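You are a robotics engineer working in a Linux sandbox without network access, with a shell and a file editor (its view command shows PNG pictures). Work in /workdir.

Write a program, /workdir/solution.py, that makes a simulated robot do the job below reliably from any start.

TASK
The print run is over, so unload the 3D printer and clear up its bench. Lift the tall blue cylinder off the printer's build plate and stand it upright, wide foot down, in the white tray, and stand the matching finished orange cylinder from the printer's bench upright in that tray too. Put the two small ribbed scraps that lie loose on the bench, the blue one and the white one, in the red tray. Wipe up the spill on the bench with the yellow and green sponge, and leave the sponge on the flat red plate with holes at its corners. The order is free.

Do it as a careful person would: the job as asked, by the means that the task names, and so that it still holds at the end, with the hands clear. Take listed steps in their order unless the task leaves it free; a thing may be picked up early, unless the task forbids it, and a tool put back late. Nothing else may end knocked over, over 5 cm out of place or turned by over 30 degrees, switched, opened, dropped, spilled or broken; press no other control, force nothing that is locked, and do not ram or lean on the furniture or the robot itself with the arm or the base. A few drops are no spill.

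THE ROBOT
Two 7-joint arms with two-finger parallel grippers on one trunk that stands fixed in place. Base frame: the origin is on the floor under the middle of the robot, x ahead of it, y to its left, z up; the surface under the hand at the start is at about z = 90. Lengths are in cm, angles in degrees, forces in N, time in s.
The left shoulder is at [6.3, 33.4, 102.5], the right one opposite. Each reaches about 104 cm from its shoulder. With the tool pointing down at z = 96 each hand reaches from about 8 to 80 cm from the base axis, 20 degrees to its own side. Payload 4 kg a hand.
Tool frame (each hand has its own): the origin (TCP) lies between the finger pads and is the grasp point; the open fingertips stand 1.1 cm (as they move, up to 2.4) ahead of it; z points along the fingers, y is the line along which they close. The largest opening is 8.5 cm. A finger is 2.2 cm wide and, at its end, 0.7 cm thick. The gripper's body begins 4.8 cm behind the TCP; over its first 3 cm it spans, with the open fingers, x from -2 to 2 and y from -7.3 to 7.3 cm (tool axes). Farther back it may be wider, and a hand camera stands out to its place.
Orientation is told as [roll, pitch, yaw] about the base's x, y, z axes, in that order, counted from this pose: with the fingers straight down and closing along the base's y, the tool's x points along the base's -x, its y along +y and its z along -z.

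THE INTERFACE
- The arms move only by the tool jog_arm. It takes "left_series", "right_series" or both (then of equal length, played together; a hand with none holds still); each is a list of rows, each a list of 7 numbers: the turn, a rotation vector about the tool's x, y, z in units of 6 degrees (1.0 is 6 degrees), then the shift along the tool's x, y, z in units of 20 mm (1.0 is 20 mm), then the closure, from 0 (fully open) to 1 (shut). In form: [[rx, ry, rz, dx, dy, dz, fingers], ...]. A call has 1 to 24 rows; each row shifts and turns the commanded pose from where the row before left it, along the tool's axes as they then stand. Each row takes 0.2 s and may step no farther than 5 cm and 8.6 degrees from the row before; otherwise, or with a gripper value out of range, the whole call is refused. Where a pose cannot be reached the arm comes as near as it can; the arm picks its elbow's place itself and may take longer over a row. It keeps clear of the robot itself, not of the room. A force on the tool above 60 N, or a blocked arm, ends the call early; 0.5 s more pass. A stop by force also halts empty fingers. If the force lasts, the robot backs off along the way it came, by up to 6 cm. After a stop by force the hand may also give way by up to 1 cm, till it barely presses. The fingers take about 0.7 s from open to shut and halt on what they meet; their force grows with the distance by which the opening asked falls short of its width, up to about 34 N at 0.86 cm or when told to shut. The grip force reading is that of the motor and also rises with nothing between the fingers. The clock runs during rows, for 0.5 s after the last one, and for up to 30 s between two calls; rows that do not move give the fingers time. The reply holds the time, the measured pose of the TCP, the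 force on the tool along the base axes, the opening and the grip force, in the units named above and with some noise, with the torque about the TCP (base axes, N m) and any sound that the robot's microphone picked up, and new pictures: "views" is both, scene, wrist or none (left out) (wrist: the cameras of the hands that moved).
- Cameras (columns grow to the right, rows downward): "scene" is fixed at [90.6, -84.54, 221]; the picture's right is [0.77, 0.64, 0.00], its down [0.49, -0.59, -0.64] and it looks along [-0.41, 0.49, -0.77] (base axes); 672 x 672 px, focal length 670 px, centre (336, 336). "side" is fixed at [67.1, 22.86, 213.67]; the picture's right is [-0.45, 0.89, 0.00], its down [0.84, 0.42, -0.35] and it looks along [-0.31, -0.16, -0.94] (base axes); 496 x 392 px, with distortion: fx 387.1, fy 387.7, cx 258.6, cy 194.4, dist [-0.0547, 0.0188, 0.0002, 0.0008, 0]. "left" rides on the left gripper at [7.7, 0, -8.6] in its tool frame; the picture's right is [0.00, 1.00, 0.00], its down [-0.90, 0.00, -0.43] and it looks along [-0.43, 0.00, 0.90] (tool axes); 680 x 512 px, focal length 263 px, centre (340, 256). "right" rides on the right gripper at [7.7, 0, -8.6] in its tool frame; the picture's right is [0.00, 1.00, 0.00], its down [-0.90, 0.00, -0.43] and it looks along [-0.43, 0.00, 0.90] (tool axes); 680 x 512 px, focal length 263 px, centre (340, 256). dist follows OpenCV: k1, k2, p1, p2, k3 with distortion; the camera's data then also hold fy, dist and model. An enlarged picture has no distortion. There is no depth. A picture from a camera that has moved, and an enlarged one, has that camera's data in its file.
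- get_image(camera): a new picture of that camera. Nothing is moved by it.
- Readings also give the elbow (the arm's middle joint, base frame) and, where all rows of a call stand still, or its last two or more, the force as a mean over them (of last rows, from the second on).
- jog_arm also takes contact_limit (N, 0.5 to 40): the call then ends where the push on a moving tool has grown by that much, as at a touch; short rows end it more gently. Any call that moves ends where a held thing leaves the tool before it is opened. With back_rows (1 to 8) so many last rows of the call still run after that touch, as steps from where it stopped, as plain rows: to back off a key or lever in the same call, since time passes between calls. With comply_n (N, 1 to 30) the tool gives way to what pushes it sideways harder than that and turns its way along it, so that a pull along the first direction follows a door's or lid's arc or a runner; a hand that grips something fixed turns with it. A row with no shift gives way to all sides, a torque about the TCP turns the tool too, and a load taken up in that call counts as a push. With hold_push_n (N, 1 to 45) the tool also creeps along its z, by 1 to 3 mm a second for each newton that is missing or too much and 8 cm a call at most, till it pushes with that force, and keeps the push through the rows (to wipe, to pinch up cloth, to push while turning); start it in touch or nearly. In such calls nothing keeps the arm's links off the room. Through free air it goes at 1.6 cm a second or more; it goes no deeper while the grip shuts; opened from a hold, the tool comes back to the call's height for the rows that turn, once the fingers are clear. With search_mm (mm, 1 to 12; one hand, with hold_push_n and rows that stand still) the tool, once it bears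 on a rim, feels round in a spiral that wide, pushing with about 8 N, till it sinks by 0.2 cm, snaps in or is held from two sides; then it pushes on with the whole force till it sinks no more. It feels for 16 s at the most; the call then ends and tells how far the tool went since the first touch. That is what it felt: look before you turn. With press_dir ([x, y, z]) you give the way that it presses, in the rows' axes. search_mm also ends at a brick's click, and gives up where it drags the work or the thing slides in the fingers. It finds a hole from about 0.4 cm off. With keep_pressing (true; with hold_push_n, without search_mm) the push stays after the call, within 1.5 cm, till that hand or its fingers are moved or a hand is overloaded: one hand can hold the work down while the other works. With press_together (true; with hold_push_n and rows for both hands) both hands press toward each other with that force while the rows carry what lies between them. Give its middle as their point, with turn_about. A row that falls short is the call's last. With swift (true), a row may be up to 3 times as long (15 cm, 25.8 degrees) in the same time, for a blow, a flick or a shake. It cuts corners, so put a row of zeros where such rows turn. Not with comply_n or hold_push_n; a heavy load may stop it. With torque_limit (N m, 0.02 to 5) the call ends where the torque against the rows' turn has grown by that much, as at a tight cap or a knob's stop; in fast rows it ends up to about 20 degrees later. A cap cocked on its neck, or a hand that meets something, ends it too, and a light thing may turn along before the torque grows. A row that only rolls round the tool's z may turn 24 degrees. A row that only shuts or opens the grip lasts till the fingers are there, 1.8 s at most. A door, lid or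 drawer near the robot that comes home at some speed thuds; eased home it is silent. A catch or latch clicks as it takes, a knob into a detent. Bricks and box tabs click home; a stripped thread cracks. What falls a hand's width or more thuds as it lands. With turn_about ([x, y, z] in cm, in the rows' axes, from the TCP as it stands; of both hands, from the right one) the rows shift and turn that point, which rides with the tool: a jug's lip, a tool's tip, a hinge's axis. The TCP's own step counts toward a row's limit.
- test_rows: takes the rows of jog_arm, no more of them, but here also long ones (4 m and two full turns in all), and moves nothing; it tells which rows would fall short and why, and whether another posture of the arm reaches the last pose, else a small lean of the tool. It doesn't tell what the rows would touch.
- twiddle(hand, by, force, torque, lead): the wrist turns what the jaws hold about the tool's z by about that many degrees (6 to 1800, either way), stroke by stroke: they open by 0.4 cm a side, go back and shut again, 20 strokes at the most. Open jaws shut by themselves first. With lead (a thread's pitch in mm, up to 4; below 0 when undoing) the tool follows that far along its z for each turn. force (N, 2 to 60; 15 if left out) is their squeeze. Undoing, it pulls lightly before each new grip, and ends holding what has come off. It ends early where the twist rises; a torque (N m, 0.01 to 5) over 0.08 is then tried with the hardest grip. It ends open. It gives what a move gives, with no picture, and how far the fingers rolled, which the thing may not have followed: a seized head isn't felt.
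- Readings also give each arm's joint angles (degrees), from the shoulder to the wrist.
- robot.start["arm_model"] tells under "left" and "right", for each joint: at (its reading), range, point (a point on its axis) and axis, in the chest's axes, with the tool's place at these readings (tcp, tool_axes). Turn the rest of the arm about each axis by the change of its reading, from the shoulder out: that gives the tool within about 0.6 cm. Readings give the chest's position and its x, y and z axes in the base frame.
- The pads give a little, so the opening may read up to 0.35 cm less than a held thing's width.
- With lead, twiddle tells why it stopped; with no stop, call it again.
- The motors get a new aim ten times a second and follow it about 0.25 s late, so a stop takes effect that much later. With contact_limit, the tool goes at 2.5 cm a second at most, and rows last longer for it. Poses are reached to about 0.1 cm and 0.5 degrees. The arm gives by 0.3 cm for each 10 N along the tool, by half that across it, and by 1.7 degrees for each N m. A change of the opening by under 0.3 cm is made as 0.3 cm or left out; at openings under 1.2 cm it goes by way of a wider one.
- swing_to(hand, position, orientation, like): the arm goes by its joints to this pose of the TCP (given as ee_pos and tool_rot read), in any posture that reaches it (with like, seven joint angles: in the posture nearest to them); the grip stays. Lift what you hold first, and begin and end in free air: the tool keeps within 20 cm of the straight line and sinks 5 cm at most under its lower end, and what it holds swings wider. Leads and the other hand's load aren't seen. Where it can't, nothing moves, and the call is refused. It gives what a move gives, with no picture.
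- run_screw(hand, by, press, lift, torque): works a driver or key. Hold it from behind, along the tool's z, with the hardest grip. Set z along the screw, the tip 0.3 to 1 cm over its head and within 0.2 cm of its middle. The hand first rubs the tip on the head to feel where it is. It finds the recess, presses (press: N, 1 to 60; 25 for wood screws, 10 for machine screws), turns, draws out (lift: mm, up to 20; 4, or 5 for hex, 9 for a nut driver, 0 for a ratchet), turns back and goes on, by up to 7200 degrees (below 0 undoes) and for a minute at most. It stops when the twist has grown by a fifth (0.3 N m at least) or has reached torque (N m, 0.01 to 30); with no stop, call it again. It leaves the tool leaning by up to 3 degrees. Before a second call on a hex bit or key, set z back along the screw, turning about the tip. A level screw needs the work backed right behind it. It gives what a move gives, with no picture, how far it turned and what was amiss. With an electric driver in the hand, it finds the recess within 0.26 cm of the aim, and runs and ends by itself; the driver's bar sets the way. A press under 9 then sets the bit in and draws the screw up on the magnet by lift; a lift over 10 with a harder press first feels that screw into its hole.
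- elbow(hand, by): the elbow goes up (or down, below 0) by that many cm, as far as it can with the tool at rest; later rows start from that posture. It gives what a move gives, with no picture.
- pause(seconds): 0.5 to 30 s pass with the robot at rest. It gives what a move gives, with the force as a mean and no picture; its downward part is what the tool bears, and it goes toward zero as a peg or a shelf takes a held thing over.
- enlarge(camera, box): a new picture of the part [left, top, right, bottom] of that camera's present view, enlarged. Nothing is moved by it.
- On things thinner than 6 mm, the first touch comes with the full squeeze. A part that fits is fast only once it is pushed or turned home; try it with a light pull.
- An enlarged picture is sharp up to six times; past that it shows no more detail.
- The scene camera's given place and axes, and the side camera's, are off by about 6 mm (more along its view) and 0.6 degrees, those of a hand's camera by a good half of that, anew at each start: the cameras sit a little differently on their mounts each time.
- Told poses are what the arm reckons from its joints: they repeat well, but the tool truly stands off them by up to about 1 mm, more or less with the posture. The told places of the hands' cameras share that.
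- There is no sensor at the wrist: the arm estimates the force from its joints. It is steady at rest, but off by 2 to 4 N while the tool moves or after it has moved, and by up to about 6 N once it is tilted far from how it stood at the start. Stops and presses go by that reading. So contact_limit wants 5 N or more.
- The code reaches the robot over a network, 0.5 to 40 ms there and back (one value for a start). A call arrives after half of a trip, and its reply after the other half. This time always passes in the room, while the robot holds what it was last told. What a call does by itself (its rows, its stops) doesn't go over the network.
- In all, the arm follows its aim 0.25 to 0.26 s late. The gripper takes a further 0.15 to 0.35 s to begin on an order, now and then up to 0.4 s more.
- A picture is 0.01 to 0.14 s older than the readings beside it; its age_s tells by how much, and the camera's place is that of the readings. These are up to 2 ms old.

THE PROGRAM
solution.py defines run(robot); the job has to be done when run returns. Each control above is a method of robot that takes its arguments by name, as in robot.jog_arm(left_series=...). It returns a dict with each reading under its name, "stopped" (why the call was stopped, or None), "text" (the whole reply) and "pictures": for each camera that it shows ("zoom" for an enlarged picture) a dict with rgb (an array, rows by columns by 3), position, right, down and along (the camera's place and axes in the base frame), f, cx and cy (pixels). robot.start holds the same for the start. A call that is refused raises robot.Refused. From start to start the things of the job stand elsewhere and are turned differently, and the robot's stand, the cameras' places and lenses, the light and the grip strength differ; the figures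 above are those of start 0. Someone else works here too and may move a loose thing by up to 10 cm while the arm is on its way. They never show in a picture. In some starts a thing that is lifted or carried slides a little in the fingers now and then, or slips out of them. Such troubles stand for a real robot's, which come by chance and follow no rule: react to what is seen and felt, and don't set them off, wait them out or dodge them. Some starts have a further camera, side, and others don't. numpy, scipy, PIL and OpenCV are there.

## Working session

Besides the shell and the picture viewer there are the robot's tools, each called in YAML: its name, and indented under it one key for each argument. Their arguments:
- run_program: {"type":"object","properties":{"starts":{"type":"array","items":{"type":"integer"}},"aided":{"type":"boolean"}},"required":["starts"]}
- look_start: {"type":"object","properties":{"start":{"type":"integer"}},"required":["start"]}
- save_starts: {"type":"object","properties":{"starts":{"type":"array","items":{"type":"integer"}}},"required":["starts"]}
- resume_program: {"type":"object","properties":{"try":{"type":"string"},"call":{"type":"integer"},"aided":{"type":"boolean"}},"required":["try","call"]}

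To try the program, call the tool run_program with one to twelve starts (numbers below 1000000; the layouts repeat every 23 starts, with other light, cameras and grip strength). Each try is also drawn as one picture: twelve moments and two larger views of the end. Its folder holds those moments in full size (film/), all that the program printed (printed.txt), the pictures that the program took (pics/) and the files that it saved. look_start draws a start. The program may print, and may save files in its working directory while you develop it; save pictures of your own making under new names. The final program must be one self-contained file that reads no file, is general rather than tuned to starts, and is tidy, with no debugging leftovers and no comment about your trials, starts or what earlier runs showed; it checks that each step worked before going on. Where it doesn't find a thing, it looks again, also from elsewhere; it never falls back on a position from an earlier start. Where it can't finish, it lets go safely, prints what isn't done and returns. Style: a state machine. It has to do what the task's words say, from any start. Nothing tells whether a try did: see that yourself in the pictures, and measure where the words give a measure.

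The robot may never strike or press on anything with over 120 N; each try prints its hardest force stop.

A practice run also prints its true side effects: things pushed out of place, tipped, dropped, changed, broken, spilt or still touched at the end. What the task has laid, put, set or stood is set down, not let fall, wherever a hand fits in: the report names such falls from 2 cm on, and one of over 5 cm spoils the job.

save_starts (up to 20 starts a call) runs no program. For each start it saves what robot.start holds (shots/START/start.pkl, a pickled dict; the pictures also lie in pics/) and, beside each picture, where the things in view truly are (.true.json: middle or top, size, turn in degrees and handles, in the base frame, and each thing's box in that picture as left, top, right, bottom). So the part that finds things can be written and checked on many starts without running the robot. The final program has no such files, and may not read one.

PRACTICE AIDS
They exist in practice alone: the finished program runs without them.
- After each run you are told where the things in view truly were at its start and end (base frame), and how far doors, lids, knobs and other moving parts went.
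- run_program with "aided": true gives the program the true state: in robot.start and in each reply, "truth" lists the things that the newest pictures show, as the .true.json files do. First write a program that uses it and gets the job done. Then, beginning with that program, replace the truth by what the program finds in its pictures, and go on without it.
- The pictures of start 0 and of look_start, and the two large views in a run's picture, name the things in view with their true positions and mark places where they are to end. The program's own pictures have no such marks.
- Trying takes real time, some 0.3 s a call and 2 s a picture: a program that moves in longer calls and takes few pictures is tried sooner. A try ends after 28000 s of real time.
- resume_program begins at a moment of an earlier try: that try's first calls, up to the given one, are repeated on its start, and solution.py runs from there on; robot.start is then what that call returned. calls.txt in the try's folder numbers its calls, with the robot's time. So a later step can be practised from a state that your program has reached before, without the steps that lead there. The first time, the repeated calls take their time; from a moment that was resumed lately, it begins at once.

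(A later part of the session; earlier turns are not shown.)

```bash
cd /workdir && cat src/4_arm.py src/5_plans.py
```

```text
# ---------------------------------------------------------------------------- the arms

UPPER_ARM, FOREARM, WRIST_TO_TCP = 42.08, 31.43, 30.95
BENCH_TOP = Block(np.array([60.0, 0.0]), 0, (50, 200), 0, BENCH)
MAST = Block(np.zeros(2), 0, (0, 0), 0, 200, 6)


@dataclass(eq=False)
class Plan:
    """A pose for the tool, the straight way in to it, and the opening of the fingers there."""
    pose: Pose
    way_in: np.ndarray
    opening: float
    cost: float

    @property
    def hover(self):
        return self.pose.shifted(-self.way_in)


class Arm:
    """One arm: its readings, its moves and its camera."""

    def __init__(self, robot, hand):
        self.robot, self.hand, self.side = robot, hand, SIDE[hand]
        self.shoulder = np.add(robot.start["chest position"], robot.start["arm_model"][hand]["point"][1])
        self.closure = 0.0
        self.held = None
        self.way_out = []
        self.mount = None
        self.read(robot.start)

    def read(self, reply):
        turn = Rotation.from_euler("xyz", reply[self.hand + "_tool_rot"], degrees=True)
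        self.tool = Pose(np.array(reply[self.hand + "_ee_pos"], float), turn.as_matrix() @ FINGERS_DOWN)
        self.width = reply[self.hand + "_width"]
        self.last_joint = reply[self.hand + "_joint angles"][6]
        self.elbow = np.array(reply[self.hand + "_elbow"], float)

    def look(self):
        picture = self.robot.get_image(camera=self.hand)["pictures"][self.hand]
        return View(picture, self.tool, self.width, self.mount)

    def load(self):
        """The held thing where it is now."""
        return Thing(self.held.name, self.tool @ self.held.pose)

    def take_load(self, thing):
        self.held = Thing(thing.name, self.tool.inverse() @ thing.pose)

    def cloud(self, opening=None):
        hand = hand_cloud(round(self.width if opening is None else opening, 1))
        return hand if self.held is None else np.vstack([hand, self.held.skin()])

    def blocks(self):
        """The arm as an obstacle for the other one."""
        joints = [self.shoulder - 15 * UP, self.elbow, self.wrist(self.tool), self.tool.outward((0, 0, -5))]
        beads = np.vstack([np.linspace(a, b, 5) for a, b in zip(joints, joints[1:])])
        return [Block(bead, 0, (0, 0), bead[2] - 9, bead[2] + 9, 9) for bead in beads]

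    # -- postures

    @staticmethod
    def wrist(pose):
        return pose.outward((0, 0, -WRIST_TO_TCP))

    def slack(self, pose):
        """By how many degrees the joints keep off their limits in this pose, with the elbow up."""
        reach = self.wrist(pose) - self.shoulder
        span = np.linalg.norm(reach)
        stretch = 6 * min(span - 27, UPPER_ARM + FOREARM - 1.5 - span)
        if stretch < -6:
            return stretch
        normal = unit(np.cross(UP, reach))
        along = (UPPER_ARM ** 2 - FOREARM ** 2 + span ** 2) / (2 * span)
        elbow = (along * reach + np.sqrt(UPPER_ARM ** 2 - along ** 2) * np.cross(reach, normal)) / span
        forearm = unit(reach - elbow)
        hinge = unit(np.cross(forearm, pose.axes[:, 2]))
        bend, roll, twist = np.degrees(np.arccos(np.clip(
            [forearm @ pose.axes[:, 2], hinge @ normal, -hinge @ pose.axes[:, 1]], -1, 1)))
        return min(stretch, 2 * (115 - bend), bend - 15, 168 - roll, 168 - twist)

    def stance(self, pose):
        """A pose as [x, y, z, twist, lean x, lean y]. The twist counts from where the last joint runs out."""
        pointing = pose.axes[:, 2]
        lean = np.degrees(np.arccos(np.clip(-pointing[2], -1, 1))) * unit(pointing[:2])
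        yaw = bearing(-(tip_over(lean).T @ pose.axes)[:, 0])
        return np.array([*pose.origin, (yaw - bearing(self.wrist(pose) - self.shoulder)) % 360, *lean])

    def present_stance(self):
        stance = self.stance(self.tool)
        stance[3] += 360 * round((180 - self.side * self.last_joint - stance[3]) / 360)
        return stance

    def pose_of(self, stance):
        wrist = self.wrist(Pose(stance[:3], attitude(0, stance[4:])))
        return Pose(stance[:3], attitude(stance[3] + bearing(wrist - self.shoulder), stance[4:]))

    # -- planning

    def ranked(self, plans, blocks, least, plenty):
        """The plans that the arm can follow with `least` room or more, the best first."""
        heap = []
        for number, plan in enumerate(sorted(plans, key=lambda plan: plan.cost)):
            while heap and heap[0][0] <= plan.cost:
                yield heapq.heappop(heap)[2]
            slack = min(self.slack(plan.pose), self.slack(plan.hover))
            room = self.room(plan, blocks, least, plenty) if slack > 0 else -1
            if room >= least:
                cost = plan.cost + 4 * (plenty - room) / plenty + max(0, 25 - slack) / 25
                heapq.heappush(heap, (cost, number, plan))
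        while heap:
            yield heapq.heappop(heap)[2]

    def room(self, plan, blocks, least, plenty):
        cloud = self.cloud(plan.opening)
        points = plan.pose.outward(cloud)
        if points[cloud[:, 2] < -6, 2].min() < BENCH + 0.8:
            return -1
        room = clearance(points, blocks, plenty)
        if room < least:
            return room
        shares = np.linspace(0, 1, 2 + int(np.linalg.norm(plan.way_in) / 1.5))[1:]
        return min(room, clearance(points - shares[:, None, None] * plan.way_in, blocks, plenty).min())

    def detours(self, start, end):
        """Lists of stances to pass on the way, the plainest first."""
        yield []
        top = max(start[2], end[2])
        for rise, back in sorted(itertools.product((0, 3, 6, 10, 15, 21), (0, 7, -7, 14)), key=lambda p: p[0] + abs(p[1]) / 2):
            yield [np.array([stance[0] - back, stance[1], top + rise, *stance[3:]]) for stance in (start, end)]
        dice = np.random.default_rng(0)
        for _ in range(120):
            vias = [start + share * (end - start) + dice.normal(size=6) * (8, 8, 4, 25, 15, 15) for share in (0.25, 0.75)]
            yield [via + 5 * np.r_[UP, 0, 0, 0] for via in vias]

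    def sweep(self, stances):
        step = (2.5, 5.0) if self.held else (3.5, 6.5)
        poses = [self.tool]
        for start, end in zip(stances, stances[1:]):
            fine = [self.pose_of(stance) for stance in np.linspace(start, end, 9)]
            turn = max(np.linalg.norm(turn_between(a.axes, b.axes)) for a, b in zip(fine, fine[1:]))
            count = int(max(np.linalg.norm(end[:3] - start[:3]) / step[0], 8 * turn / step[1])) + 1
            poses += [self.pose_of(stance) for stance in np.linspace(start, end, count + 1)[1:]]
        return poses

    def route(self, goal, blocks, margin=2.5):
        """Poses that lead to the goal clear of everything, or None."""
        start, end, cloud = self.present_stance(), self.stance(goal), self.cloud()
        blocks = blocks + [BENCH_TOP]
        first, last = (clearance(pose.outward(cloud), blocks, margin) for pose in (self.tool, goal))
        least_slack = min(0, self.slack(self.tool) - 2)
        refusals = 0
        for vias in self.detours(start, end):
            poses = self.sweep([start, *vias, end])
            if any(self.slack(pose) < least_slack for pose in poses):
                continue
            way = np.r_[0, np.cumsum([np.linalg.norm(b.origin - a.origin) for a, b in zip(poses, poses[1:])])]
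            wanted = np.minimum(margin, np.minimum(first + 0.15 * way, last + 0.15 * (way[-1] - way))) - 0.15
            points = np.array([pose.outward(cloud) for pose in poses])
            between = (points[1:] + points[:-1]) / 2
            if np.any(clearance(points, blocks, margin) < wanted) \
                    or np.any(clearance(between, blocks, margin) < np.minimum(wanted[1:], wanted[:-1]) - 0.1):
                continue
            if self.reaches(poses[1:]):
                return poses[1:]
            refusals += 1
            if refusals == 3:
                break
        return None

    def reaches(self, poses):
        picked = poses[::-1][::len(poses) // 24 + 1][::-1]
        try:
            reply = self.robot.test_rows(**{self.hand + "_series": self.rows(picked)})
        except self.robot.Refused:
            return True
        return "fall short" not in reply["text"]

    # -- moving

    def rows(self, poses):
        return [[*map(float, turn_between(a.axes, b.axes) / 6), *map(float, a.inward(b.origin) / 2), self.closure]
                for a, b in zip([self.tool, *poses], poses)]

    def jog(self, rows, **options):
        """Play the rows; gives the reason if they were stopped."""
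        try:
            reply = self.robot.jog_arm(**{self.hand + "_series": rows}, **options)
        except self.robot.Refused as refusal:
            raise Setback(f"the move was refused: {refusal}") from refusal
        self.read(reply)
        return reply["stopped"]

    def follow(self, poses, **options):
        for first in range(0, len(poses), 24):
            part = poses[first:first + 24]
            stopped = self.jog(self.rows(part), **options)
            if stopped:
                return stopped
            if np.linalg.norm(self.tool.origin - part[-1].origin) > 1.0 \
                    or np.linalg.norm(turn_between(self.tool.axes, part[-1].axes)) > 3:
                return "the arm fell short"
        return None

    def line(self, goal, step):
        shift, turn = goal.origin - self.tool.origin, turn_between(self.tool.axes, goal.axes)
        count = int(max(np.linalg.norm(shift) / step, np.linalg.norm(turn) / 5)) + 1
        return [Pose(self.tool.origin + share * shift,
                     self.tool.axes @ Rotation.from_rotvec(share * turn, degrees=True).as_matrix())
                for share in np.arange(1, count + 1) / count]

    def move(self, poses, **options):
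        stopped = self.follow(poses, **options)
        if stopped:
            raise Setback(stopped)

    def slide(self, goal, step=1.5, **options):
        self.move(self.line(goal, step), **options)

    def feel(self, goal, step, force):
        """Move gently toward the goal till something is touched; gives the way that is left."""
        stopped = self.follow(self.line(goal, step), contact_limit=force)
        if stopped and "contact" not in stopped.lower() and "touch" not in stopped.lower():
            raise Setback(stopped)
        return float(np.linalg.norm(goal.origin - self.tool.origin))

    def fingers(self, opening):
        closure = float(np.clip(1 - opening / FULLY_OPEN, 0, 1))
        if abs(closure - self.closure) > 0.01:
            self.closure = closure
            self.jog([[0.0] * 6 + [closure]] * 2)

    def back_out(self):
        """Leave a tight place by the way that was noted on going in."""
        while self.way_out:
            self.slide(self.way_out[0])
            self.way_out.pop(0)


# ---------------------------------------------------------------------------- ways to look, grasp, wipe and set down

CAMERA_IN_TOOL = np.array([7.7, 0.0, -8.6])
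SPONGE_SQUEEZED = 4.9


def landmarks(thing):
    """A few points of a thing that a view of it should show."""
    if thing.name == SPILL:
        return thing.outline
    if thing.name in CYLINDERS:
        return thing.pose.outward([3 * UP, CYLINDER_HEIGHT * UP])
    length, width, height = SIZE[thing.name]
    return thing.pose.outward(lattice((-0.5, 0, 0.5), (-0.5, 0, 0.5), [1]) * (length, width, height))


def hidden_share(camera, points, blocks):
    """The share of the points that the blocks hide from a camera."""
    lines = points[:, None] + np.linspace(0.1, 1, 36)[:, None] ** 2 * (camera - points)[:, None]
    return float(np.mean(clearance(lines, blocks, 1) < 0.1))


def viewpoints(arm, points, distance, blocks, pitches=(0, 18, -15, 35)):
    """Poses from which the camera shows the points above the fingers, with little in between."""
    target, now = points.mean(0), arm.present_stance()
    sight = unit((-0.02 if arm.held else -0.14, 0, 1))
    for yaw, pitch, roll in itertools.product(range(0, 360, 20), pitches, (0, 20, -20)):
        axes = attitude(yaw, pitch * heading(yaw) + roll * heading(yaw + 90))
        camera = target - distance * axes @ sight
        pose = Pose(camera - axes @ CAMERA_IN_TOOL, axes)
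        hidden = hidden_share(camera, points, blocks)
        effort = abs(arm.stance(pose)[3] - now[3]) / 200 + np.linalg.norm(pose.origin - now[:3]) / 100
        yield Plan(pose, np.zeros(3), arm.width, 8 * hidden + (abs(pitch - pitches[0]) + abs(roll)) / 25 + effort)


def scrap_grasps(scrap):
    """Pinch the scrap low with the fingertips, leaning away from whatever stands near."""
    floor = scrap.pose.origin[2]
    for yaw, pitch in itertools.product(range(0, 360, 10), (0, 10, -10, 20, -20, 30, -30, 38, -38)):
        closing, axes = heading(yaw + 90), attitude(yaw, pitch * heading(yaw))
        across = (scrap.outline - scrap.pose.origin) @ closing
        width = max(float(np.ptp(across)), 2.0)
        pad = lattice(np.linspace(-1, 1, 9), [0], fingertip(2.0) - np.linspace(0, 1, 5)) @ axes.T
        bite = pad[pad[:, 2] < pad[:, 2].min() + 0.7].mean(0)
        origin = scrap.pose.origin + closing * (across.min() + across.max()) / 2 - bite
        origin[2] = floor + 0.17 - pad[:, 2].min()
        askew = abs((yaw - scrap.yaw + 90) % 180 - 90)
        cost = abs(pitch) / 40 + min(askew, 110 - askew) / 70
        for spare, offset in itertools.product((1.0, 0.7, 0.45), (0, 0.4, -0.4)):
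            for way_in in (7 * axes[:, 2], -7 * UP) if pitch else (-7 * UP,):
                yield Plan(Pose(origin + offset * heading(yaw), axes), way_in, width + 2 * spare,
                           cost + 2.5 * (1 - spare) + 1.5 * abs(offset))


def sponge_grasps(sponge):
    for half_turn, offset, opening in itertools.product((0, 180), (0, 1, -1, 2, -2), (FULLY_OPEN, 7.6, 7.0)):
        pose = Pose(sponge.pose.outward((offset, 0, 3.0)), attitude(sponge.yaw + half_turn))
        yield Plan(pose, -9 * UP, opening, 0.6 * abs(offset) + 0.5 * (FULLY_OPEN - opening))


def standing_cylinder_grasps(cylinder):
    """Take the stem from above."""
    for yaw, pitch, opening in itertools.product(range(0, 360, 15), (0, 12, -12), (7.5, 6.0, 5.0)):
        axes = attitude(yaw, pitch * heading(yaw))
        pose = Pose(cylinder.pose.outward((CYLINDER_HEIGHT - 3.0) * UP), axes)
        yield Plan(pose, -9.5 * UP, opening, abs(pitch) / 10 + 0.5 * (7.5 - opening))


def printer_grasps(cylinder, printer):
    """Reach in level under the gantry, camera below, and take the stem from the side."""
    depth = cylinder.pose.origin[0] - (printer.pose.origin[0] + PRINTER_FRONT) + 5.5
    for yaw, slant in itertools.product(range(-24, 25, 4), (0, 0.5, 1)):
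        axes = attitude(yaw, 86 * heading(yaw))
        pose = Pose(cylinder.pose.origin + 10.5 * UP - 0.3 * heading(yaw), axes)
        way_in = heading(slant * yaw)
        yield Plan(pose, way_in * depth / way_in[0], 7.0, abs(yaw) / 20 + 0.3 * (1 - slant))


def fallen_cylinder_grasps(cylinder):
    """Take the stem with the fingers leaning toward the foot, so that less of a turn stands it up."""
    stem = bearing(cylinder.pose.axes[:, 2])
    for half_turn, pitch, height, opening in itertools.product((0, 180), (45, 30, 15, 0), (10.5, 9.0), (6.5, 5.2)):
        axes = attitude(stem + half_turn, -pitch * heading(stem))
        origin = cylinder.pose.outward(height * UP) - 0.8 * axes[:, 2]
        lowest = (hand_cloud(3.0) @ axes.T)[:, 2].min()
        origin[2] = max(origin[2], BENCH + TRAY_FLOOR + 0.1 - lowest)
        yield Plan(Pose(origin, axes), -8 * UP, opening, (45 - pitch) / 30 + 0.3 * (10.5 - height) + 0.4 * (6.5 - opening))


def scrap_set_downs(held, places, opening):
    """Any attitude will do, as long as the scrap is let go just over one of the places, each (point, cost)."""
    cloud = np.vstack([held.skin(), hand_cloud(2.0)])
    for yaw, pitch in itertools.product(range(0, 360, 20), (0, 15, -15, 30, -30)):
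        axes = attitude(yaw, pitch * heading(yaw))
        lowest = axes @ held.middle * (1, 1, 0) + ((cloud @ axes.T)[:, 2].min() - 0.2) * UP
        tilt = np.degrees(np.arccos(min(1, (axes @ held.pose.axes)[2, 2])))
        for point, cost in places:
            yield Plan(Pose(point - lowest, axes), -6.5 * UP, opening, cost + tilt / 40 + abs(pitch) / 60)


def upright_set_downs(held, places, rise, opening):
    """Tool poses that stand the held thing at one of the places, each given as (origin, yaw, cost)."""
    back = held.pose.inverse()
    for origin, yaw, cost in places:
        yield Plan(Pose(origin, spin(yaw)) @ back, -rise * UP, opening, cost)


def tray_places(tray, other):
    """Places for a cylinder, toward an end of the white tray and well away from the other cylinder."""
    for x, y in itertools.product((5.5, -5.5, 4.0, -4.0, 6.3, -6.3, 2, -2), (0, 1.5, -1.5)):
        origin = tray.pose.outward((x, y, TRAY_FLOOR))
        if all(np.linalg.norm((origin - thing.pose.origin)[:2]) > 7.5 for thing in other):
            for yaw in range(0, 360, 10):
                yield origin, yaw, 0.3 * abs(abs(x) - 5.5) + 0.2 * abs(y)


def wiping_lanes(arm, stain, blocks):
    """Straight strokes across the sponge's width that sweep over all of the stain: [(from, to), ...]."""
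    length, width, _ = SIZE[SPONGE]
    back, cloud = arm.held.pose.inverse(), arm.cloud()
    cloud = cloud[cloud[:, 2] > -9.5]
    middle, now = stain.mean(0), arm.present_stance()[3]
    best = (np.inf, [])
    for yaw in range(0, 360, 15):
        frame = Pose(middle, spin(yaw))
        local = frame.inward(stain)
        steps = np.arange(local[:, 1].min() - 2, local[:, 1].max() + 2.1, 0.5)
        lanes = []
        for offset in np.arange(local[:, 0].min() + 1, local[:, 0].max() + 0.5, 1.0) if np.ptp(local[:, 0]) > 2 else (0, 1.5, -1.5):
            poses = [Pose(frame.outward((offset, step, 0)), frame.axes) @ back for step in steps]
            if min(arm.slack(poses[0]), arm.slack(poses[-1])) < 4:
                continue
            free = clearance(np.array([pose.outward(cloud) for pose in poses]), blocks, 1) > 0.7
            runs, count = ndimage.label(free)
            if count:
                run = np.flatnonzero(runs == np.bincount(runs)[1:].argmax() + 1)
                rubbed = (np.abs(local[:, 1:2] - steps[run]) < width / 2).sum(1) * 0.5
                rubbed *= np.clip(length / 2 - np.abs(local[:, 0] - offset), 0, 1)
                lanes.append((rubbed, (poses[run[0]], poses[run[-1]])))
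        wanting, chosen = np.full(len(stain), 4.0), []
        while lanes and len(chosen) < 4:
            rubbed, ends = max(lanes, key=lambda lane: np.minimum(lane[0], wanting).sum())
            if np.minimum(rubbed, wanting).sum() < 1:
                break
            wanting, chosen = np.maximum(wanting - rubbed, 0), chosen + [ends]
        if chosen:
            cost = 20 * np.mean(wanting ** 2) + 0.2 * len(chosen) + abs(arm.stance(chosen[0][0])[3] - now) / 300
            best = min(best, (cost, chosen), key=lambda pair: pair[0])
    return best[1]
```

```bash
cd /workdir && cat src/6_job.py dev/debug.py dev/build.py
```

```text
# ---------------------------------------------------------------------------- the job

CHORES = {WHITE_SCRAP: RED_TRAY, BLUE_SCRAP: RED_TRAY, SPONGE: PLATE,
          BLUE_CYLINDER: WHITE_TRAY, ORANGE_CYLINDER: WHITE_TRAY}
MOST_TRIES, MOST_WIPES, MOST_INSPECTIONS = 9, 6, 3
LOOK_FROM = {WHITE_TRAY: 38, RED_TRAY: 32, PLATE: 31, SPONGE: 29, SPILL: 31, BLUE_SCRAP: 28, WHITE_SCRAP: 28,
             BLUE_CYLINDER: 32, ORANGE_CYLINDER: 32}
UNKNOWN_ROOM = [Block(np.array([100.0, 0.0]), 0, (48, 200), 0, 200), Block(np.array([60.0, 0.0]), 0, (45, 200), 0, 106)]


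class State(Enum):
    SURVEY = auto()
    CHOOSE = auto()
    FIND = auto()
    REACH = auto()
    GRIP = auto()
    WIPE = auto()
    CARRY = auto()
    SET_DOWN = auto()
    CHECK = auto()
    RECOVER = auto()
    INSPECT = auto()
    FINISH = auto()
    END = auto()


class Job:
    """The state machine: each state is the method of its name, and gives the next state."""

    def __init__(self, robot):
        self.arms = [Arm(robot, hand) for hand in ("right", "left")]
        self.first_views = {arm: View(robot.start["pictures"][arm.hand], arm.tool, arm.width)
                            for arm in self.arms if arm.hand in robot.start["pictures"]}
        self.bench = Bench()
        self.arm, self.name, self.plan = self.arms[0], None, None
        self.done, self.tries = set(), Counter()
        self.wiped = False

    def run(self):
        state = State.SURVEY
        while state is not State.END:
            try:
                state = getattr(self, state.name.lower())()
            except Setback as setback:
                print(f"{state.name.lower()} ({self.name}): {setback}")
                state = State.END if state is State.FINISH else State.RECOVER
        self.report()

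    # -- states

    def survey(self):
        """Look over the bench with both hands, find the printer, then the rest."""
        self.tries[State.SURVEY] += 1
        views = [view for arm in self.arms for view in self.look_around(arm)]
        if not self.find_the_printer(views):
            raise Setback("the printer is nowhere to be seen")
        for name in (RED_TRAY, SPONGE, PLATE, WHITE_TRAY, *CYLINDERS, SPILL, *SCRAPS):
            self.bench.locate(name, views)
        for view in views:
            self.bench.note_ground(view)
        return State.CHOOSE

    def choose(self):
        """Take the chores in turn; one that keeps failing waits till the others have been tried."""
        waiting = [name for name in CHORES if name not in self.done and self.tries[name] < MOST_TRIES]
        if not waiting:
            return State.INSPECT
        self.name = min(waiting, key=lambda name: self.tries[name] // 3)
        return State.FIND

    def find(self):
        """Look closely at where the thing is to go, and then at the thing."""
        needs_wiping = self.name == SPONGE and not self.wiped and self.tries[SPILL] == 0
        if needs_wiping and not self.sight(SPILL):
            self.tries[SPILL] = MOST_WIPES
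        for name in (CHORES[self.name], self.name):
            if not self.sight(name):
                self.tries[self.name] += 2
                raise Setback(f"the {name} is nowhere to be seen")
        if self.in_place(self.name) and not self.wants_wiping():
            self.done.add(self.name)
            return State.CHOOSE
        return State.REACH

    def reach(self):
        """Choose the arm and the grasp, and bring the hand to the start of its way in."""
        thing = self.bench.things[self.name]
        blocks = self.bench.blocks(but=self.name) + [MAST]
        least, plenty = (0.1, 0.8) if self.name in SCRAPS or self.in_printer(thing) else (0.25, 1.5)
        grasps = list(self.grasps(thing))
        options = [(not self.delivers(arm, plan, thing), plan.cost + self.stretch(arm, thing.middle) / 25, arm, plan)
                   for arm in self.arms for plan in itertools.islice(arm.ranked(grasps, blocks, least, plenty), 5)]
        for _, _, arm, plan in sorted(options, key=lambda option: option[:2]):
            self.take_turn(arm)
            arm.fingers(plan.opening)
            if self.go(arm, plan.hover):
                self.plan = plan
                return State.GRIP
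        raise Setback("there is no clear way to grasp it")

    def grip(self):
        """Go in, watching that the thing is still there, close the fingers and lift."""
        arm, plan = self.arm, self.plan
        thing = self.bench.things[self.name]
        arm.way_out = [plan.hover]
        self.follow_thing(thing)
        if self.name in CYLINDERS:
            arm.slide(plan.pose.shifted(-6.2 * unit(plan.way_in)), contact_limit=10)
            self.follow_thing(thing)
        arm.slide(plan.pose.shifted(-1.5 * unit(plan.way_in)), contact_limit=8)
        if arm.feel(plan.pose, 0.3, 7) > 0.35:
            raise Setback("the hand met something on its way in")
        arm.fingers(SPONGE_SQUEEZED if self.name == SPONGE else 0)
        arm.take_load(self.bench.things.pop(self.name))
        arm.held.pose.origin[1] -= self.off_centre(arm.held)
        if not self.width_fits(arm):
            raise Setback(f"the fingers closed to {arm.width} cm")
        lift = 0.8 * UP if self.in_printer(thing) else np.zeros(3)
        arm.way_out = [arm.tool.shifted(lift), plan.hover.shifted(lift)]
        arm.back_out()
        if not self.holds(arm):
            raise Setback("it is not in the hand")
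        return State.WIPE if self.wants_wiping() else State.CARRY

    def wipe(self):
        """Rub the sponge over what is left of the spill, then look whether it is gone."""
        arm, spill = self.arm, self.bench.things[SPILL]
        self.tries[SPILL] += 1
        stain = points_within(grown_outline(spill.outline, 0.7), 0.7)
        for start, end in wiping_lanes(arm, stain, self.obstacles(arm)):
            self.stroke(arm, start, end)
        view = self.look_at([arm], spill.outline, LOOK_FROM[SPILL])
        if view is None:
            raise Setback("there is no place to see the spill from")
        self.wiped = self.is_clean(view)
        return State.WIPE if self.wants_wiping() else State.CARRY

    def carry(self):
        """Bring the thing over its place, and see that this place has not moved meanwhile."""
        arm, goal = self.arm, self.bench.things[CHORES[self.name]]
        giving_up = self.tries[self.name] >= MOST_TRIES
        if giving_up or not self.bring_to(arm, self.set_downs(arm, arm.held, goal)):
            if not self.bring_to(arm, self.resting_places(arm, goal)):
                raise Setback("there is no clear place to set it down")
            return State.SET_DOWN
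        view = self.look(arm)
        if not view.sees(goal.skin()).mean() > 0.5:
            return State.SET_DOWN
        seen = self.bench.locate(goal.name, [view])
        if seen is None and not self.sight(goal.name, [arm]):
            raise Setback(f"the {goal.name} is nowhere to be seen")
        if seen is None or moved(goal, seen) > 1.2:
            self.tries[self.name] += 0.5
            return State.CARRY
        return State.SET_DOWN

    def set_down(self):
        """Lower the thing till it bears on what is below, let go and rise clear of it."""
        arm, plan = self.arm, self.plan
        arm.way_out = [plan.hover]
        load = Thing(self.name, plan.pose @ arm.held.pose)
        floor = self.bench.floor_at(load.middle, self.name)
        rest = plan.pose if self.name in SCRAPS else plan.pose.shifted((floor - load.skin()[:, 2].min()) * UP)
        overshoot = 0.0 if self.name in SCRAPS else 0.8
        left = arm.feel(rest.shifted(1.2 * UP), 1.0, 7)
        early = left + 1.2 if left > 0.3 else arm.feel(rest.shifted(-overshoot * UP), 0.12, 5.5) - overshoot
        if early > 1.1:
            raise Setback(f"it met something {early:.1f} cm above its place")
        self.let_go(arm, plan.opening)
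        return State.CHECK

    def check(self):
        """Look at what was set down."""
        if self.sight(self.name) and self.in_place(self.name) and not self.wants_wiping():
            self.done.add(self.name)
        else:
            self.tries[self.name] += 1
        return State.CHOOSE

    def recover(self):
        """After a setback: see whether the hand still holds the thing, and get back into the open."""
        if self.name is None:
            return State.SURVEY if self.tries[State.SURVEY] < 3 else State.FINISH
        arm = self.arm
        self.tries[self.name] += 1
        if self.tries[self.name] > MOST_TRIES + 4:
            return State.FINISH
        if arm.held is not None and not self.holds(arm):
            lost = arm.load()
            arm.held = None
            if lost.name in CYLINDERS:
                arm.fingers(self.plan.opening)
            self.bench.things[lost.name] = self.dropped(lost)
        way_out, arm.way_out = arm.way_out, []
        for pose in way_out:
            arm.slide(pose)
        if arm.held is None:
            return State.CHOOSE
        return State.WIPE if self.wants_wiping() else State.CARRY

    def inspect(self):
        """See that everything is still where it was put, and reopen any chore that does not hold."""
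        self.tries[State.INSPECT] += 1
        before = set(self.done)
        for goal in (WHITE_TRAY, RED_TRAY, PLATE):
            names = [name for name in before if CHORES[name] == goal]
            view = self.look_closely(goal, self.arms) if names else None
            for name in names:
                found = view is not None and self.bench.locate(name, [view]) is not None
                if not (found and self.in_place(name)):
                    self.done.discard(name)
        for spill in self.bench.known(SPILL) if self.wiped else ():
            view = self.look_at(self.arms, spill.outline, LOOK_FROM[SPILL])
            if view is not None and not self.is_clean(view):
                self.wiped = False
                self.done.discard(SPONGE)
        again = self.done != before and self.tries[State.INSPECT] < MOST_INSPECTIONS
        return State.CHOOSE if again else State.FINISH

    def finish(self):
        """Put down anything still held, and take both hands clear."""
        for arm in self.arms:
            if arm.held is not None:
                arm.feel(arm.tool.shifted((BENCH - arm.load().skin()[:, 2].min()) * UP), 0.3, 6)
                self.let_go(arm, min(arm.width + 2.5, FULLY_OPEN))
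        for arm in self.arms:
            self.park(arm)
        return State.END

    def report(self):
        missing = [f"the {name} is not {'on' if goal == PLATE else 'in'} the {goal}"
                   for name, goal in CHORES.items() if name not in self.done]
        missing += [] if self.wiped else ["the spill is not wiped up"]
        print("Not done: " + "; ".join(missing) + "." if missing else "The job is done.")

    # -- getting about

    def other(self, arm):
        return self.arms[1 - self.arms.index(arm)]

    def obstacles(self, arm):
        room = [] if PRINTER in self.bench.things else UNKNOWN_ROOM
        return self.bench.blocks() + room + self.other(arm).blocks() + [MAST]

    @staticmethod
    def stretch(arm, point):
        return float(np.linalg.norm((point - arm.shoulder)[:2]))

    def go(self, arm, pose):
        poses = arm.route(pose, self.obstacles(arm))
        if poses is not None:
            arm.move(poses)
        return poses is not None

    def park(self, arm):
        if arm.side * arm.tool.origin[1] > 50 and arm.tool.origin[2] > 120:
            return
        twist = np.clip(arm.present_stance()[3], 35, 325)
        if not any(self.go(arm, arm.pose_of(np.array([x, arm.side * y, 124, twist, 0, 0]))) for x, y in ((23, 58), (32, 54))):
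            raise Setback(f"the {arm.hand} hand cannot get out of the way")

    def take_turn(self, arm):
        """Make this the working arm, with the other one out of its way."""
        if self.other(arm).held is None:
            self.park(self.other(arm))
        self.arm = arm

    # -- looking

    def look(self, arm):
        """A picture from the hand; what it holds is measured anew and then left out of account."""
        view = arm.look()
        if arm.held is not None:
            if arm.held.name not in SCRAPS:
                seen = find_in_hand(view, arm.load())
                if seen is not None:
                    arm.take_load(seen)
            view.hide(arm.load())
        return view

    def look_around(self, arm):
        """Pictures of the middle of the bench and of this arm's side; they also calibrate its camera."""
        views = []
        for x, y, yaw in ((35, 14, 0), (33, 45, 45), (30, 58, 85)):
            if self.go(arm, Pose(np.array([x, arm.side * y, 125.0]), attitude(arm.side * yaw))):
                views.append(arm.look())
        if not views:
            raise Setback("the hand cannot get over the bench")
        arm.mount = mount_error(views + [view for owner, view in self.first_views.items() if owner is arm])
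        for view in views:
            view.correct(arm.mount)
        return views

    def find_the_printer(self, views):
        """Find the printer's buttons, looking along the bench if need be, and then look at them closely."""
        found = self.bench.locate(PRINTER, views)
        for y in (-20, -45, -65, 10, 35):
            if found is None:
                view = self.look_at(self.arms, np.array([[62.0, y, PRINT_BUTTON[2]]]), 48, (45, 35, 55))
                found = view and self.bench.locate(PRINTER, [view])
        if found is None:
            return False
        buttons = found.pose.outward(PRINT_BUTTON + lattice([-2], (0, -6), [0]))
        view = self.look_at(self.arms, buttons, 27, (40, 30, 50))
        if view is not None:
            self.bench.locate(PRINTER, [view])
        return True

    def look_at(self, arms, points, distance, pitches=(0, 18, -15, 35), but=None):
        """A view of the points from the nearest of these arms that can get one, or None."""
        sights = self.bench.blocks(but)
        room = self.bench.blocks() + [MAST] + ([] if PRINTER in self.bench.things else UNKNOWN_ROOM)
        for arm in sorted(arms, key=lambda arm: self.stretch(arm, points.mean(0)) - 14 * (arm is self.arm)):
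            plans = arm.ranked(viewpoints(arm, points, distance, sights, pitches), room, 2.0, 3.5)
            for plan in itertools.islice(plans, 4):
                self.take_turn(arm)
                if self.go(arm, plan.pose):
                    return self.look(arm)
        return None

    def look_closely(self, name, arms):
        """Look at where the thing was last seen; gives the view if it shows the thing."""
        for _ in range(2):
            old = self.bench.things[name]
            if self.in_printer(old):
                view = self.look_at(arms, old.skin()[::7], 44, (62, 55, 70), but=name)
            else:
                view = self.look_at(arms, landmarks(old), LOOK_FROM[name], but=name)
            if view is None:
                return None
            self.bench.note_moves(view, but=[name])
            new = self.bench.locate(name, [view])
            if new is None:
                return None
            self.bench.note_ground(view)
            if name == RED_TRAY:
                self.bench.litter = find_litter(view, new)
            if np.linalg.norm(new.middle - old.middle) < 5:
                break
        return view

    def sight(self, name, arms=None):
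        """Get a close look at the thing, searching the bench for it if it is not where it was."""
        arms, printer = arms or self.arms, self.bench.things[PRINTER].pose.origin
        if name == BLUE_CYLINDER and name not in self.bench.things:
            self.bench.things[name] = flat_thing(name, *printer[:2], 0, BUILD_PLATE)
        places = [thing.middle * (1, 1, 0) for thing in self.bench.known(name)]
        if places and self.look_closely(name, arms):
            return True
        grid = [printer + (x, y, 0) for x in (-25, -46) for y in (-12, 12, -38, 38, -64)]
        grid.sort(key=lambda point: np.linalg.norm(point - (places or [printer])[0]))
        for place in [place for place in places if self.bench.in_work_area(place)] + grid:
            view = self.look_at(arms, place + lattice((-2, 2), (-2, 2), [BENCH + 0.5]), 40)
            if view is not None:
                self.bench.note_moves(view, but=[name])
                if self.bench.locate(name, [view]) and self.look_closely(name, arms):
                    return True
        return False

    def follow_thing(self, thing):
        """Look once more at the thing about to be grasped, and aim at where it is now."""
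        arm, plan = self.arm, self.plan
        view, old = self.look(arm), self.bench.things[thing.name]
        blocks = self.bench.blocks(but=thing.name)
        in_sight = thing.name not in SCRAPS or hidden_share(view.camera.origin, landmarks(old), blocks) < 0.1
        new = self.bench.find(thing.name, [view])
        if new is None and not in_sight:
            return
        if new is None:
            raise Setback("it is no longer there")
        if moved(old, new) > (1.3 if in_sight else 2.0):
            self.bench.things[thing.name] = new
            raise Setback("it has been moved")
        aimed = Plan(plan.pose.shifted(new.middle - old.middle), plan.way_in, plan.opening, plan.cost)
        if in_sight and arm.room(aimed, blocks, 0, 1) > min(0.3, arm.room(plan, blocks, 0, 1) - 0.05):
            self.bench.things[thing.name], plan.pose = new, aimed.pose

    def is_clean(self, view):
        remains, seen = spill_remains(view, self.bench.things[SPILL])
        return seen > 0.9 and len(remains) < 2

    # -- judging

    def wants_wiping(self):
        return self.name == SPONGE and not self.wiped and self.tries[SPILL] < MOST_WIPES

    @staticmethod
    def in_printer(thing):
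        return thing.name in CYLINDERS and thing.upright and thing.pose.origin[2] > BUILD_PLATE - 1

    def in_place(self, name):
        thing, goal = self.bench.things[name], self.bench.things[CHORES[name]]
        if name in CYLINDERS:
            return thing.upright and goal.depth_in(thing.pose.origin) > FOOT_RADIUS + TRAY_WALL - 0.4
        return goal.depth_in(thing.middle) > (3.0 if name == SPONGE else TRAY_WALL + 0.3)

    @staticmethod
    def width_fits(arm):
        low, high = (4.0, 6.5) if arm.held.name == SPONGE else (2.4, 4.2) if arm.held.name in CYLINDERS else (0.6, 3.4)
        return low < arm.width < high

    def holds(self, arm):
        """Rigid things show by the opening; the sponge has to be seen between the fingers."""
        arm.read(arm.robot.pause(seconds=0.5))
        if not self.width_fits(arm) or arm.held.name != SPONGE:
            return self.width_fits(arm)
        seen = find_in_hand(arm.look(), arm.load())
        if seen is not None:
            arm.take_load(seen)
        return seen is not None

    @staticmethod
    def off_centre(held):
        """How far the fingers push the thing aside as they close on it."""
        if held.name in CYLINDERS:
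            return held.pose.outward(held.pose.inward(np.zeros(3))[2] * UP)[1]
        return held.middle[1]

    def dropped(self, thing):
        """The first place to look for a thing that has left the hand."""
        return flat_thing(thing.name, *thing.middle[:2], thing.yaw, self.bench.floor_at(thing.middle, thing.name))

    # -- handling

    def grasps(self, thing):
        if thing.name in SCRAPS:
            return scrap_grasps(thing)
        if thing.name == SPONGE:
            return sponge_grasps(thing)
        if self.in_printer(thing):
            return printer_grasps(thing, self.bench.things[PRINTER])
        return standing_cylinder_grasps(thing) if thing.upright else fallen_cylinder_grasps(thing)

    def set_downs(self, arm, held, goal):
        if held.name in SCRAPS:
            spots = lattice(np.arange(-3.6, 3.7, 1.2), np.arange(-2.4, 2.5, 1.2), [TRAY_FLOOR])
            return scrap_set_downs(held, [(goal.pose.outward(spot), 0.15 * np.linalg.norm(spot)) for spot in spots],
                                   min(arm.width, 3.2) + 1.2)
        if held.name == SPONGE:
            top = goal.pose.outward(SIZE[PLATE][2] * UP)
            places = [(top, goal.yaw + half_turn + askew, abs(askew) / 8) for half_turn in (0, 180) for askew in (0, 10, -10, 20, -20)]
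            return upright_set_downs(held, places, 4.0, 7.6)
        others = [thing for thing in self.bench.known(*CYLINDERS) if thing.name != held.name]
        return upright_set_downs(held, tray_places(goal, others), 5.0, 6.0)

    def resting_places(self, arm, goal):
        """Bare places on the bench, near the goal, where the thing can wait for a better grasp."""
        spots = self.bench.bare_spots(2.5 if self.name in SCRAPS else 5.5)
        costs = [(np.linalg.norm(spot - goal.middle) + np.linalg.norm(spot - arm.tool.origin)) / 25 for spot in spots]
        nearest = sorted(zip(spots, costs), key=lambda pair: pair[1])[:90]
        if self.name in SCRAPS:
            return scrap_set_downs(arm.held, nearest[:20], arm.width + 1.5)
        places = [(spot, yaw, cost) for spot, cost in nearest for yaw in range(0, 360, 12)]
        return upright_set_downs(arm.held, places, 5.0, 7.6 if self.name == SPONGE else 6.0)

    def delivers(self, arm, plan, thing):
        """Whether the arm, with this grasp, reaches everywhere that the thing has to go."""
        held = Thing(thing.name, plan.pose.inverse() @ thing.pose)
        errands = [self.set_downs(arm, held, self.bench.things[CHORES[thing.name]])]
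        if self.wants_wiping():
            middle = self.bench.things[SPILL].middle
            errands.append(upright_set_downs(held, [(middle, yaw, 0) for yaw in range(0, 360, 30)], 0, 0))
        return all(any(arm.slack(option.pose) > 12 for option in options) for options in errands)

    def bring_to(self, arm, plans):
        least, plenty = (0.15, 0.8) if self.name in SCRAPS else (0.7, 1.5)
        for plan in itertools.islice(arm.ranked(plans, self.obstacles(arm), least, plenty), 8):
            if self.go(arm, plan.hover):
                self.plan = plan
                return True
        return False

    def let_go(self, arm, opening):
        """Open the fingers and rise till they are above the thing."""
        thing = arm.load()
        arm.held = None
        arm.fingers(opening)
        self.bench.things[thing.name] = self.dropped(thing)
        rise = max(thing.skin()[:, 2].max(), BENCH + 3.5) + 3.0 - arm.tool.outward(fingertip(opening) * UP)[2]
        arm.way_out = [arm.tool.shifted(rise * UP)]
        arm.back_out()

    def stroke(self, arm, start, end):
        """Press the sponge on the bench at one end of a lane, and rub to the other end and back."""
        if not self.go(arm, start.shifted(3.0 * UP)):
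            return
        arm.way_out = [arm.tool]
        arm.slide(start.shifted(1.0 * UP), contact_limit=7)
        arm.feel(start.shifted(-0.7 * UP), 0.15, 5)
        for target in (end, start):
            arm.way_out = [Pose(((start.origin + end.origin) / 2) + 3.0 * UP, start.axes)]
            level = target.shifted((arm.tool.origin[2] - target.origin[2]) * UP)
            arm.slide(level, 1.0, hold_push_n=6)
        arm.way_out = [start.shifted(3.0 * UP)]
        arm.back_out()


def run(robot):
    Job(robot).run()
import time as _time, pickle as _pk
_LOGF=open('log.txt','w')
def _log(*a):
    _LOGF.write(' '.join(str(x) for x in a)+'\n'); _LOGF.flush()
np.set_printoptions(precision=2,suppress=True,linewidth=200)
_VIEWS=[]
def _wrap(cls,name,after):
    f=getattr(cls,name)
    def g(self,*a,**k):
        t=_time.process_time(); r=f(self,*a,**k); after(self,r,_time.process_time()-t,*a,**k); return r
    setattr(cls,name,g)
def _desc(t): return 'None' if t is None else f'{t.pose.origin} yaw {t.yaw:.0f}'+('' if t.upright else f' axis {t.pose.axes[:,2]}')+(f' area {area(t.outline):.1f}' if t.outline is not None else '')
def _state(name):
    f=getattr(Job,name)
    def g(self):
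        _log('==',name.upper(),self.name,f'call {_N[0]} cpu {_time.process_time():.0f}')
        try: return f(self)
        except Setback as e: _log('!! SETBACK',e); raise
        finally:
            _pk.dump(dict(views=_VIEWS),open('views.pkl','wb'))
    setattr(Job,name,g)
for _s in State:
    if _s is not State.END: _state(_s.name.lower())
def _found(self,r,t,name,views):
    _log('  find',name,_desc(r),'|',str([np.round(x,2) if isinstance(x,float) else x for x in LOG[-1:]]).replace('np.float64','').replace('array','')[:150]); LOG.clear()
_wrap(Bench,'find',_found)
def _looked(self,r,t):
    _log(f' look {_N[0]:03d}_{self.hand}',self.present_stance().round(),'w',self.width)
    _VIEWS.append(dict(n=_N[0],hand=self.hand,width=self.width,mount=None if self.mount is None else (self.mount.origin,self.mount.axes),held=None if self.held is None else (self.held.name,self.held.pose.origin,self.held.pose.axes)))
_wrap(Arm,'look',_looked)
_wrap(Arm,'route',lambda self,r,t,goal,*a,**k: (r is None or t>1.5) and _log('  route',self.hand,self.stance(goal).round(),r and len(r),f'{t:.1f}s'))
_wrap(Arm,'jog',lambda self,r,t,rows,**k: r and _log('  stop',r,self.tool.origin,'w',self.width))
_wrap(Arm,'feel',lambda self,r,t,*a: _log('  feel left',round(r,2),self.tool.origin))
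_wrap(Arm,'fingers',lambda self,r,t,o: _log('  fingers',round(o,2),self.width))
_wrap(Job,'reach',lambda self,r,t: _log('  grasp',self.arm.hand,self.arm.stance(self.plan.pose),'open',round(self.plan.opening,2),'room',np.round(self.arm.room(self.plan,self.bench.blocks(self.name),0,3),2),f'{t:.1f}s'))
_wrap(Job,'bring_to',lambda self,r,t,arm,p: _log('  place',r and (arm.stance(self.plan.pose),np.round(arm.room(self.plan,self.obstacles(arm),0,3),2)),f'{t:.1f}s'))
_wrap(Job,'look_around',lambda self,r,t,arm: _log('  mount',arm.mount.origin,round(bearing(arm.mount.axes[:,0]),2)))
_wrap(Job,'survey',lambda self,r,t: _log('  clutter',[(b.centre.round().tolist(),np.round(b.half,1).tolist()) for b in self.bench.clutter]))
_wrap(Job,'stroke',lambda self,r,t,arm,a,b: _log('  stroke',a.origin,b.origin))
_wrap(Job,'is_clean',lambda self,r,t,v: _log('  clean',r,LOG[-1:]))
_fih=find_in_hand
def find_in_hand(view,thing):
    r=_fih(view,thing); _log('  in hand',r and (view.tool.inward(r.middle)-view.tool.inward(thing.middle),turn_between(view.tool.axes.T@thing.pose.axes,view.tool.axes.T@r.pose.axes).round()),np.round(LOG[-1],2)); return r
_fl=find_litter
def find_litter(view,tray):
    r=_fl(view,tray); _log('  litter',[(b.centre.round(1).tolist(),np.round(b.half,1).tolist()) for b in r]); return r
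_N=[0]
class _Robot:
    def __init__(s,r): s._r=r
    def __getattr__(s,n):
        f=getattr(s._r,n)
        if n in('start','Refused'): return f
        def g(**k):
            _N[0]+=1; r=f(**k)
            if n=='test_rows' and 'fall short' in r['text']: _log('  test:',r['text'][:200].replace('\n',' '))
            return r
        return g
def run(robot):
    Job(_Robot(robot)).run()
import glob,sys
parts=[open(f).read() for f in sorted(glob.glob('/workdir/src/[0-9]*.py'))]
code=''.join(parts).rstrip()+'\n'
open('/workdir/dev/sol.py','w').write(code)
if len(sys.argv)>1:
    for extra in sys.argv[2:]: code+='\n\n'+open(extra).read()
    open('/workdir/solution.py','w').write(code)
```

run_program:
  starts: [4]

```text
start 4: the program ran to its end; ended at 380 s after 326 calls; force stops 0; side effects: stray scrap was dropped, not set down; sponge was laid on the spill, not wiped over it; support scrap was let fall 11 cm into its place; picture: runs/009_start4/film.png
truly, at the start (base frame, cm): blue cylinder middle [88.3, 12.7, 106.1], turned -92.0 degrees; finished parts tray top [46.8, -11.3, 90.3], turned 176.0 degrees; printed cylinder middle [43.4, -27.4, 96.8], turned 173.0 degrees; support scrap middle [63.5, 24.1, 90.5], turned 58.0 degrees; scrap tray middle [53.0, 15.0, 91.7], turned 94.0 degrees; support scrap middle [29.7, -17.5, 90.5], turned -50.0 degrees; sponge middle [31.5, 33.1, 91.6]; printed base plate middle [39.7, 51.8, 90.9], turned 74.0 degrees; finished parts tray middle [46.8, -11.3, 91.5], turned 176.0 degrees; printer print button middle [66.9, -12.1, 105.2], slid to -0.0 (shut 0.0, open 0.2); printer heat button middle [66.9, -15.3, 105.2], slid to -0.0 (shut 0.0, open 0.2); printer home button middle [66.9, -12.1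, 102.4], slid to -0.0 (shut 0.0, open 0.2); printer purge button middle [66.9, -18.5, 105.2], slid to -0.0 (shut 0.0, open 0.2); printer bed out button middle [66.9, -15.3, 102.4], slid to -0.0 (shut 0.0, open 0.2); support scrap middle [49.2, 14.2, 90.9], turned 158.0 degrees; printer stop button middle [66.9, -18.5, 102.4], slid to -0.0 (shut 0.0, open 0.2)
truly, at the end (base frame, cm): blue cylinder middle [88.3, 12.7, 106.1], turned -92.0 degrees; finished parts tray top [46.8, -11.3, 90.3], turned 176.0 degrees; printed cylinder middle [43.4, -27.4, 96.8], turned 173.0 degrees; support scrap middle [55.8, 10.8, 90.9], turned -24.0 degrees; scrap tray middle [53.0, 15.0, 91.7], turned 94.0 degrees; support scrap middle [26.6, -17.9, 90.5], turned -166.0 degrees; sponge middle [47.1, 40.1, 91.6]; printed base plate middle [39.7, 51.8, 90.9], turned 74.0 degrees
truly, parts that move: printer print button slides from 0 (shut) to 2 (open) mm: -0 at the start, -0 to -0 on the way, -0 at the end; printer heat button slides from 0 (shut) to 2 (open) mm: -0 at the start, -0 to -0 on the way, -0 at the end; printer home button slides from 0 (shut) to 2 (open) mm: -0 at the start, -0 to -0 on the way, -0 at the end; printer purge button slides from 0 (shut) to 2 (open) mm: -0 at the start, -0 to -0 on the way, -0 at the end; printer bed out button slides from 0 (shut) to 2 (open) mm: -0 at the start, -0 to -0 on the way, -0 at the end; printer stop button slides from 0 (shut) to 2 (open) mm: -0 at the start, -0 to -0 on the way, -0 at the end; printer gantry slides from 0 (shut) to 162 (open) mm: 0 at the start, 0 to 0 on the way, 0 at the end; printer unload button slides from 0 (shut) to 2 (open) mm: -0 at the start, -0 to -0 on the way, -0 at the end
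(left hand): the force on the tool changed by as much as was asked; the commanded pose now lies on the row's line, as far along as the tool got
wipe (sponge): stopped in row 9 (left hand): the force on the tool changed by as much as was asked; the commanded pose now lies on the row's line, as far along as the tool got
wipe (sponge): stopped in row 10 (left hand): the force on the tool changed by as much as was asked; the commanded pose now lies on the row's line, as far along as the tool got
wipe (sponge): stopped in row 8 (left hand): the force on the tool changed by as much as was asked; the commanded pose now lies on the row's line, as far along as the tool got
wipe (sponge): stopped in row 9 (left hand): the force on the tool changed by as much as was asked; the commanded pose now lies on the row's line, as far along as the tool got
set_down (sponge): stopped in row 13 (left hand): the force on the tool changed by as much as was asked; the commanded pose now lies on the row's line, as far along as the tool got
set_down (sponge): stopped in row 13 (left hand): the force on the tool changed by as much as was asked; the commanded pose now lies on the row's line, as far along as the tool got
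set_down (sponge): stopped in row 13 (left hand): the force on the tool changed by as much as was asked; the commanded pose now lies on the row's line, as far along as the tool got
set_down (sponge): stopped in row 14 (left hand): the force on the tool changed by as much as was asked; the commanded pose now lies on the row's line, as far along as the tool got
set_down (sponge): stopped in row 11 (left hand): the force on the tool changed by as much as was asked; the commanded pose now lies on the row's line, as far along as the tool got
set_down (sponge): stopped in row 15 (left hand): the force on the tool changed by as much as was asked; the commanded pose now lies on the row's line, as far along as the tool got
set_down (sponge): stopped in row 14 (left hand): the force on the tool changed by as much as was asked; the commanded pose now lies on the row's line, as far along as the tool got
set_down (sponge): stopped in row 12 (left hand): the force on the tool changed by as much as was asked; the commanded pose now lies on the row's line, as far along as the tool got
Not done: the white scrap is not in the red tray; the sponge is not on the red plate; the blue cylinder is not in the white tray; the orange cylinder is not in the white tray; the spill is not wiped up.
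```

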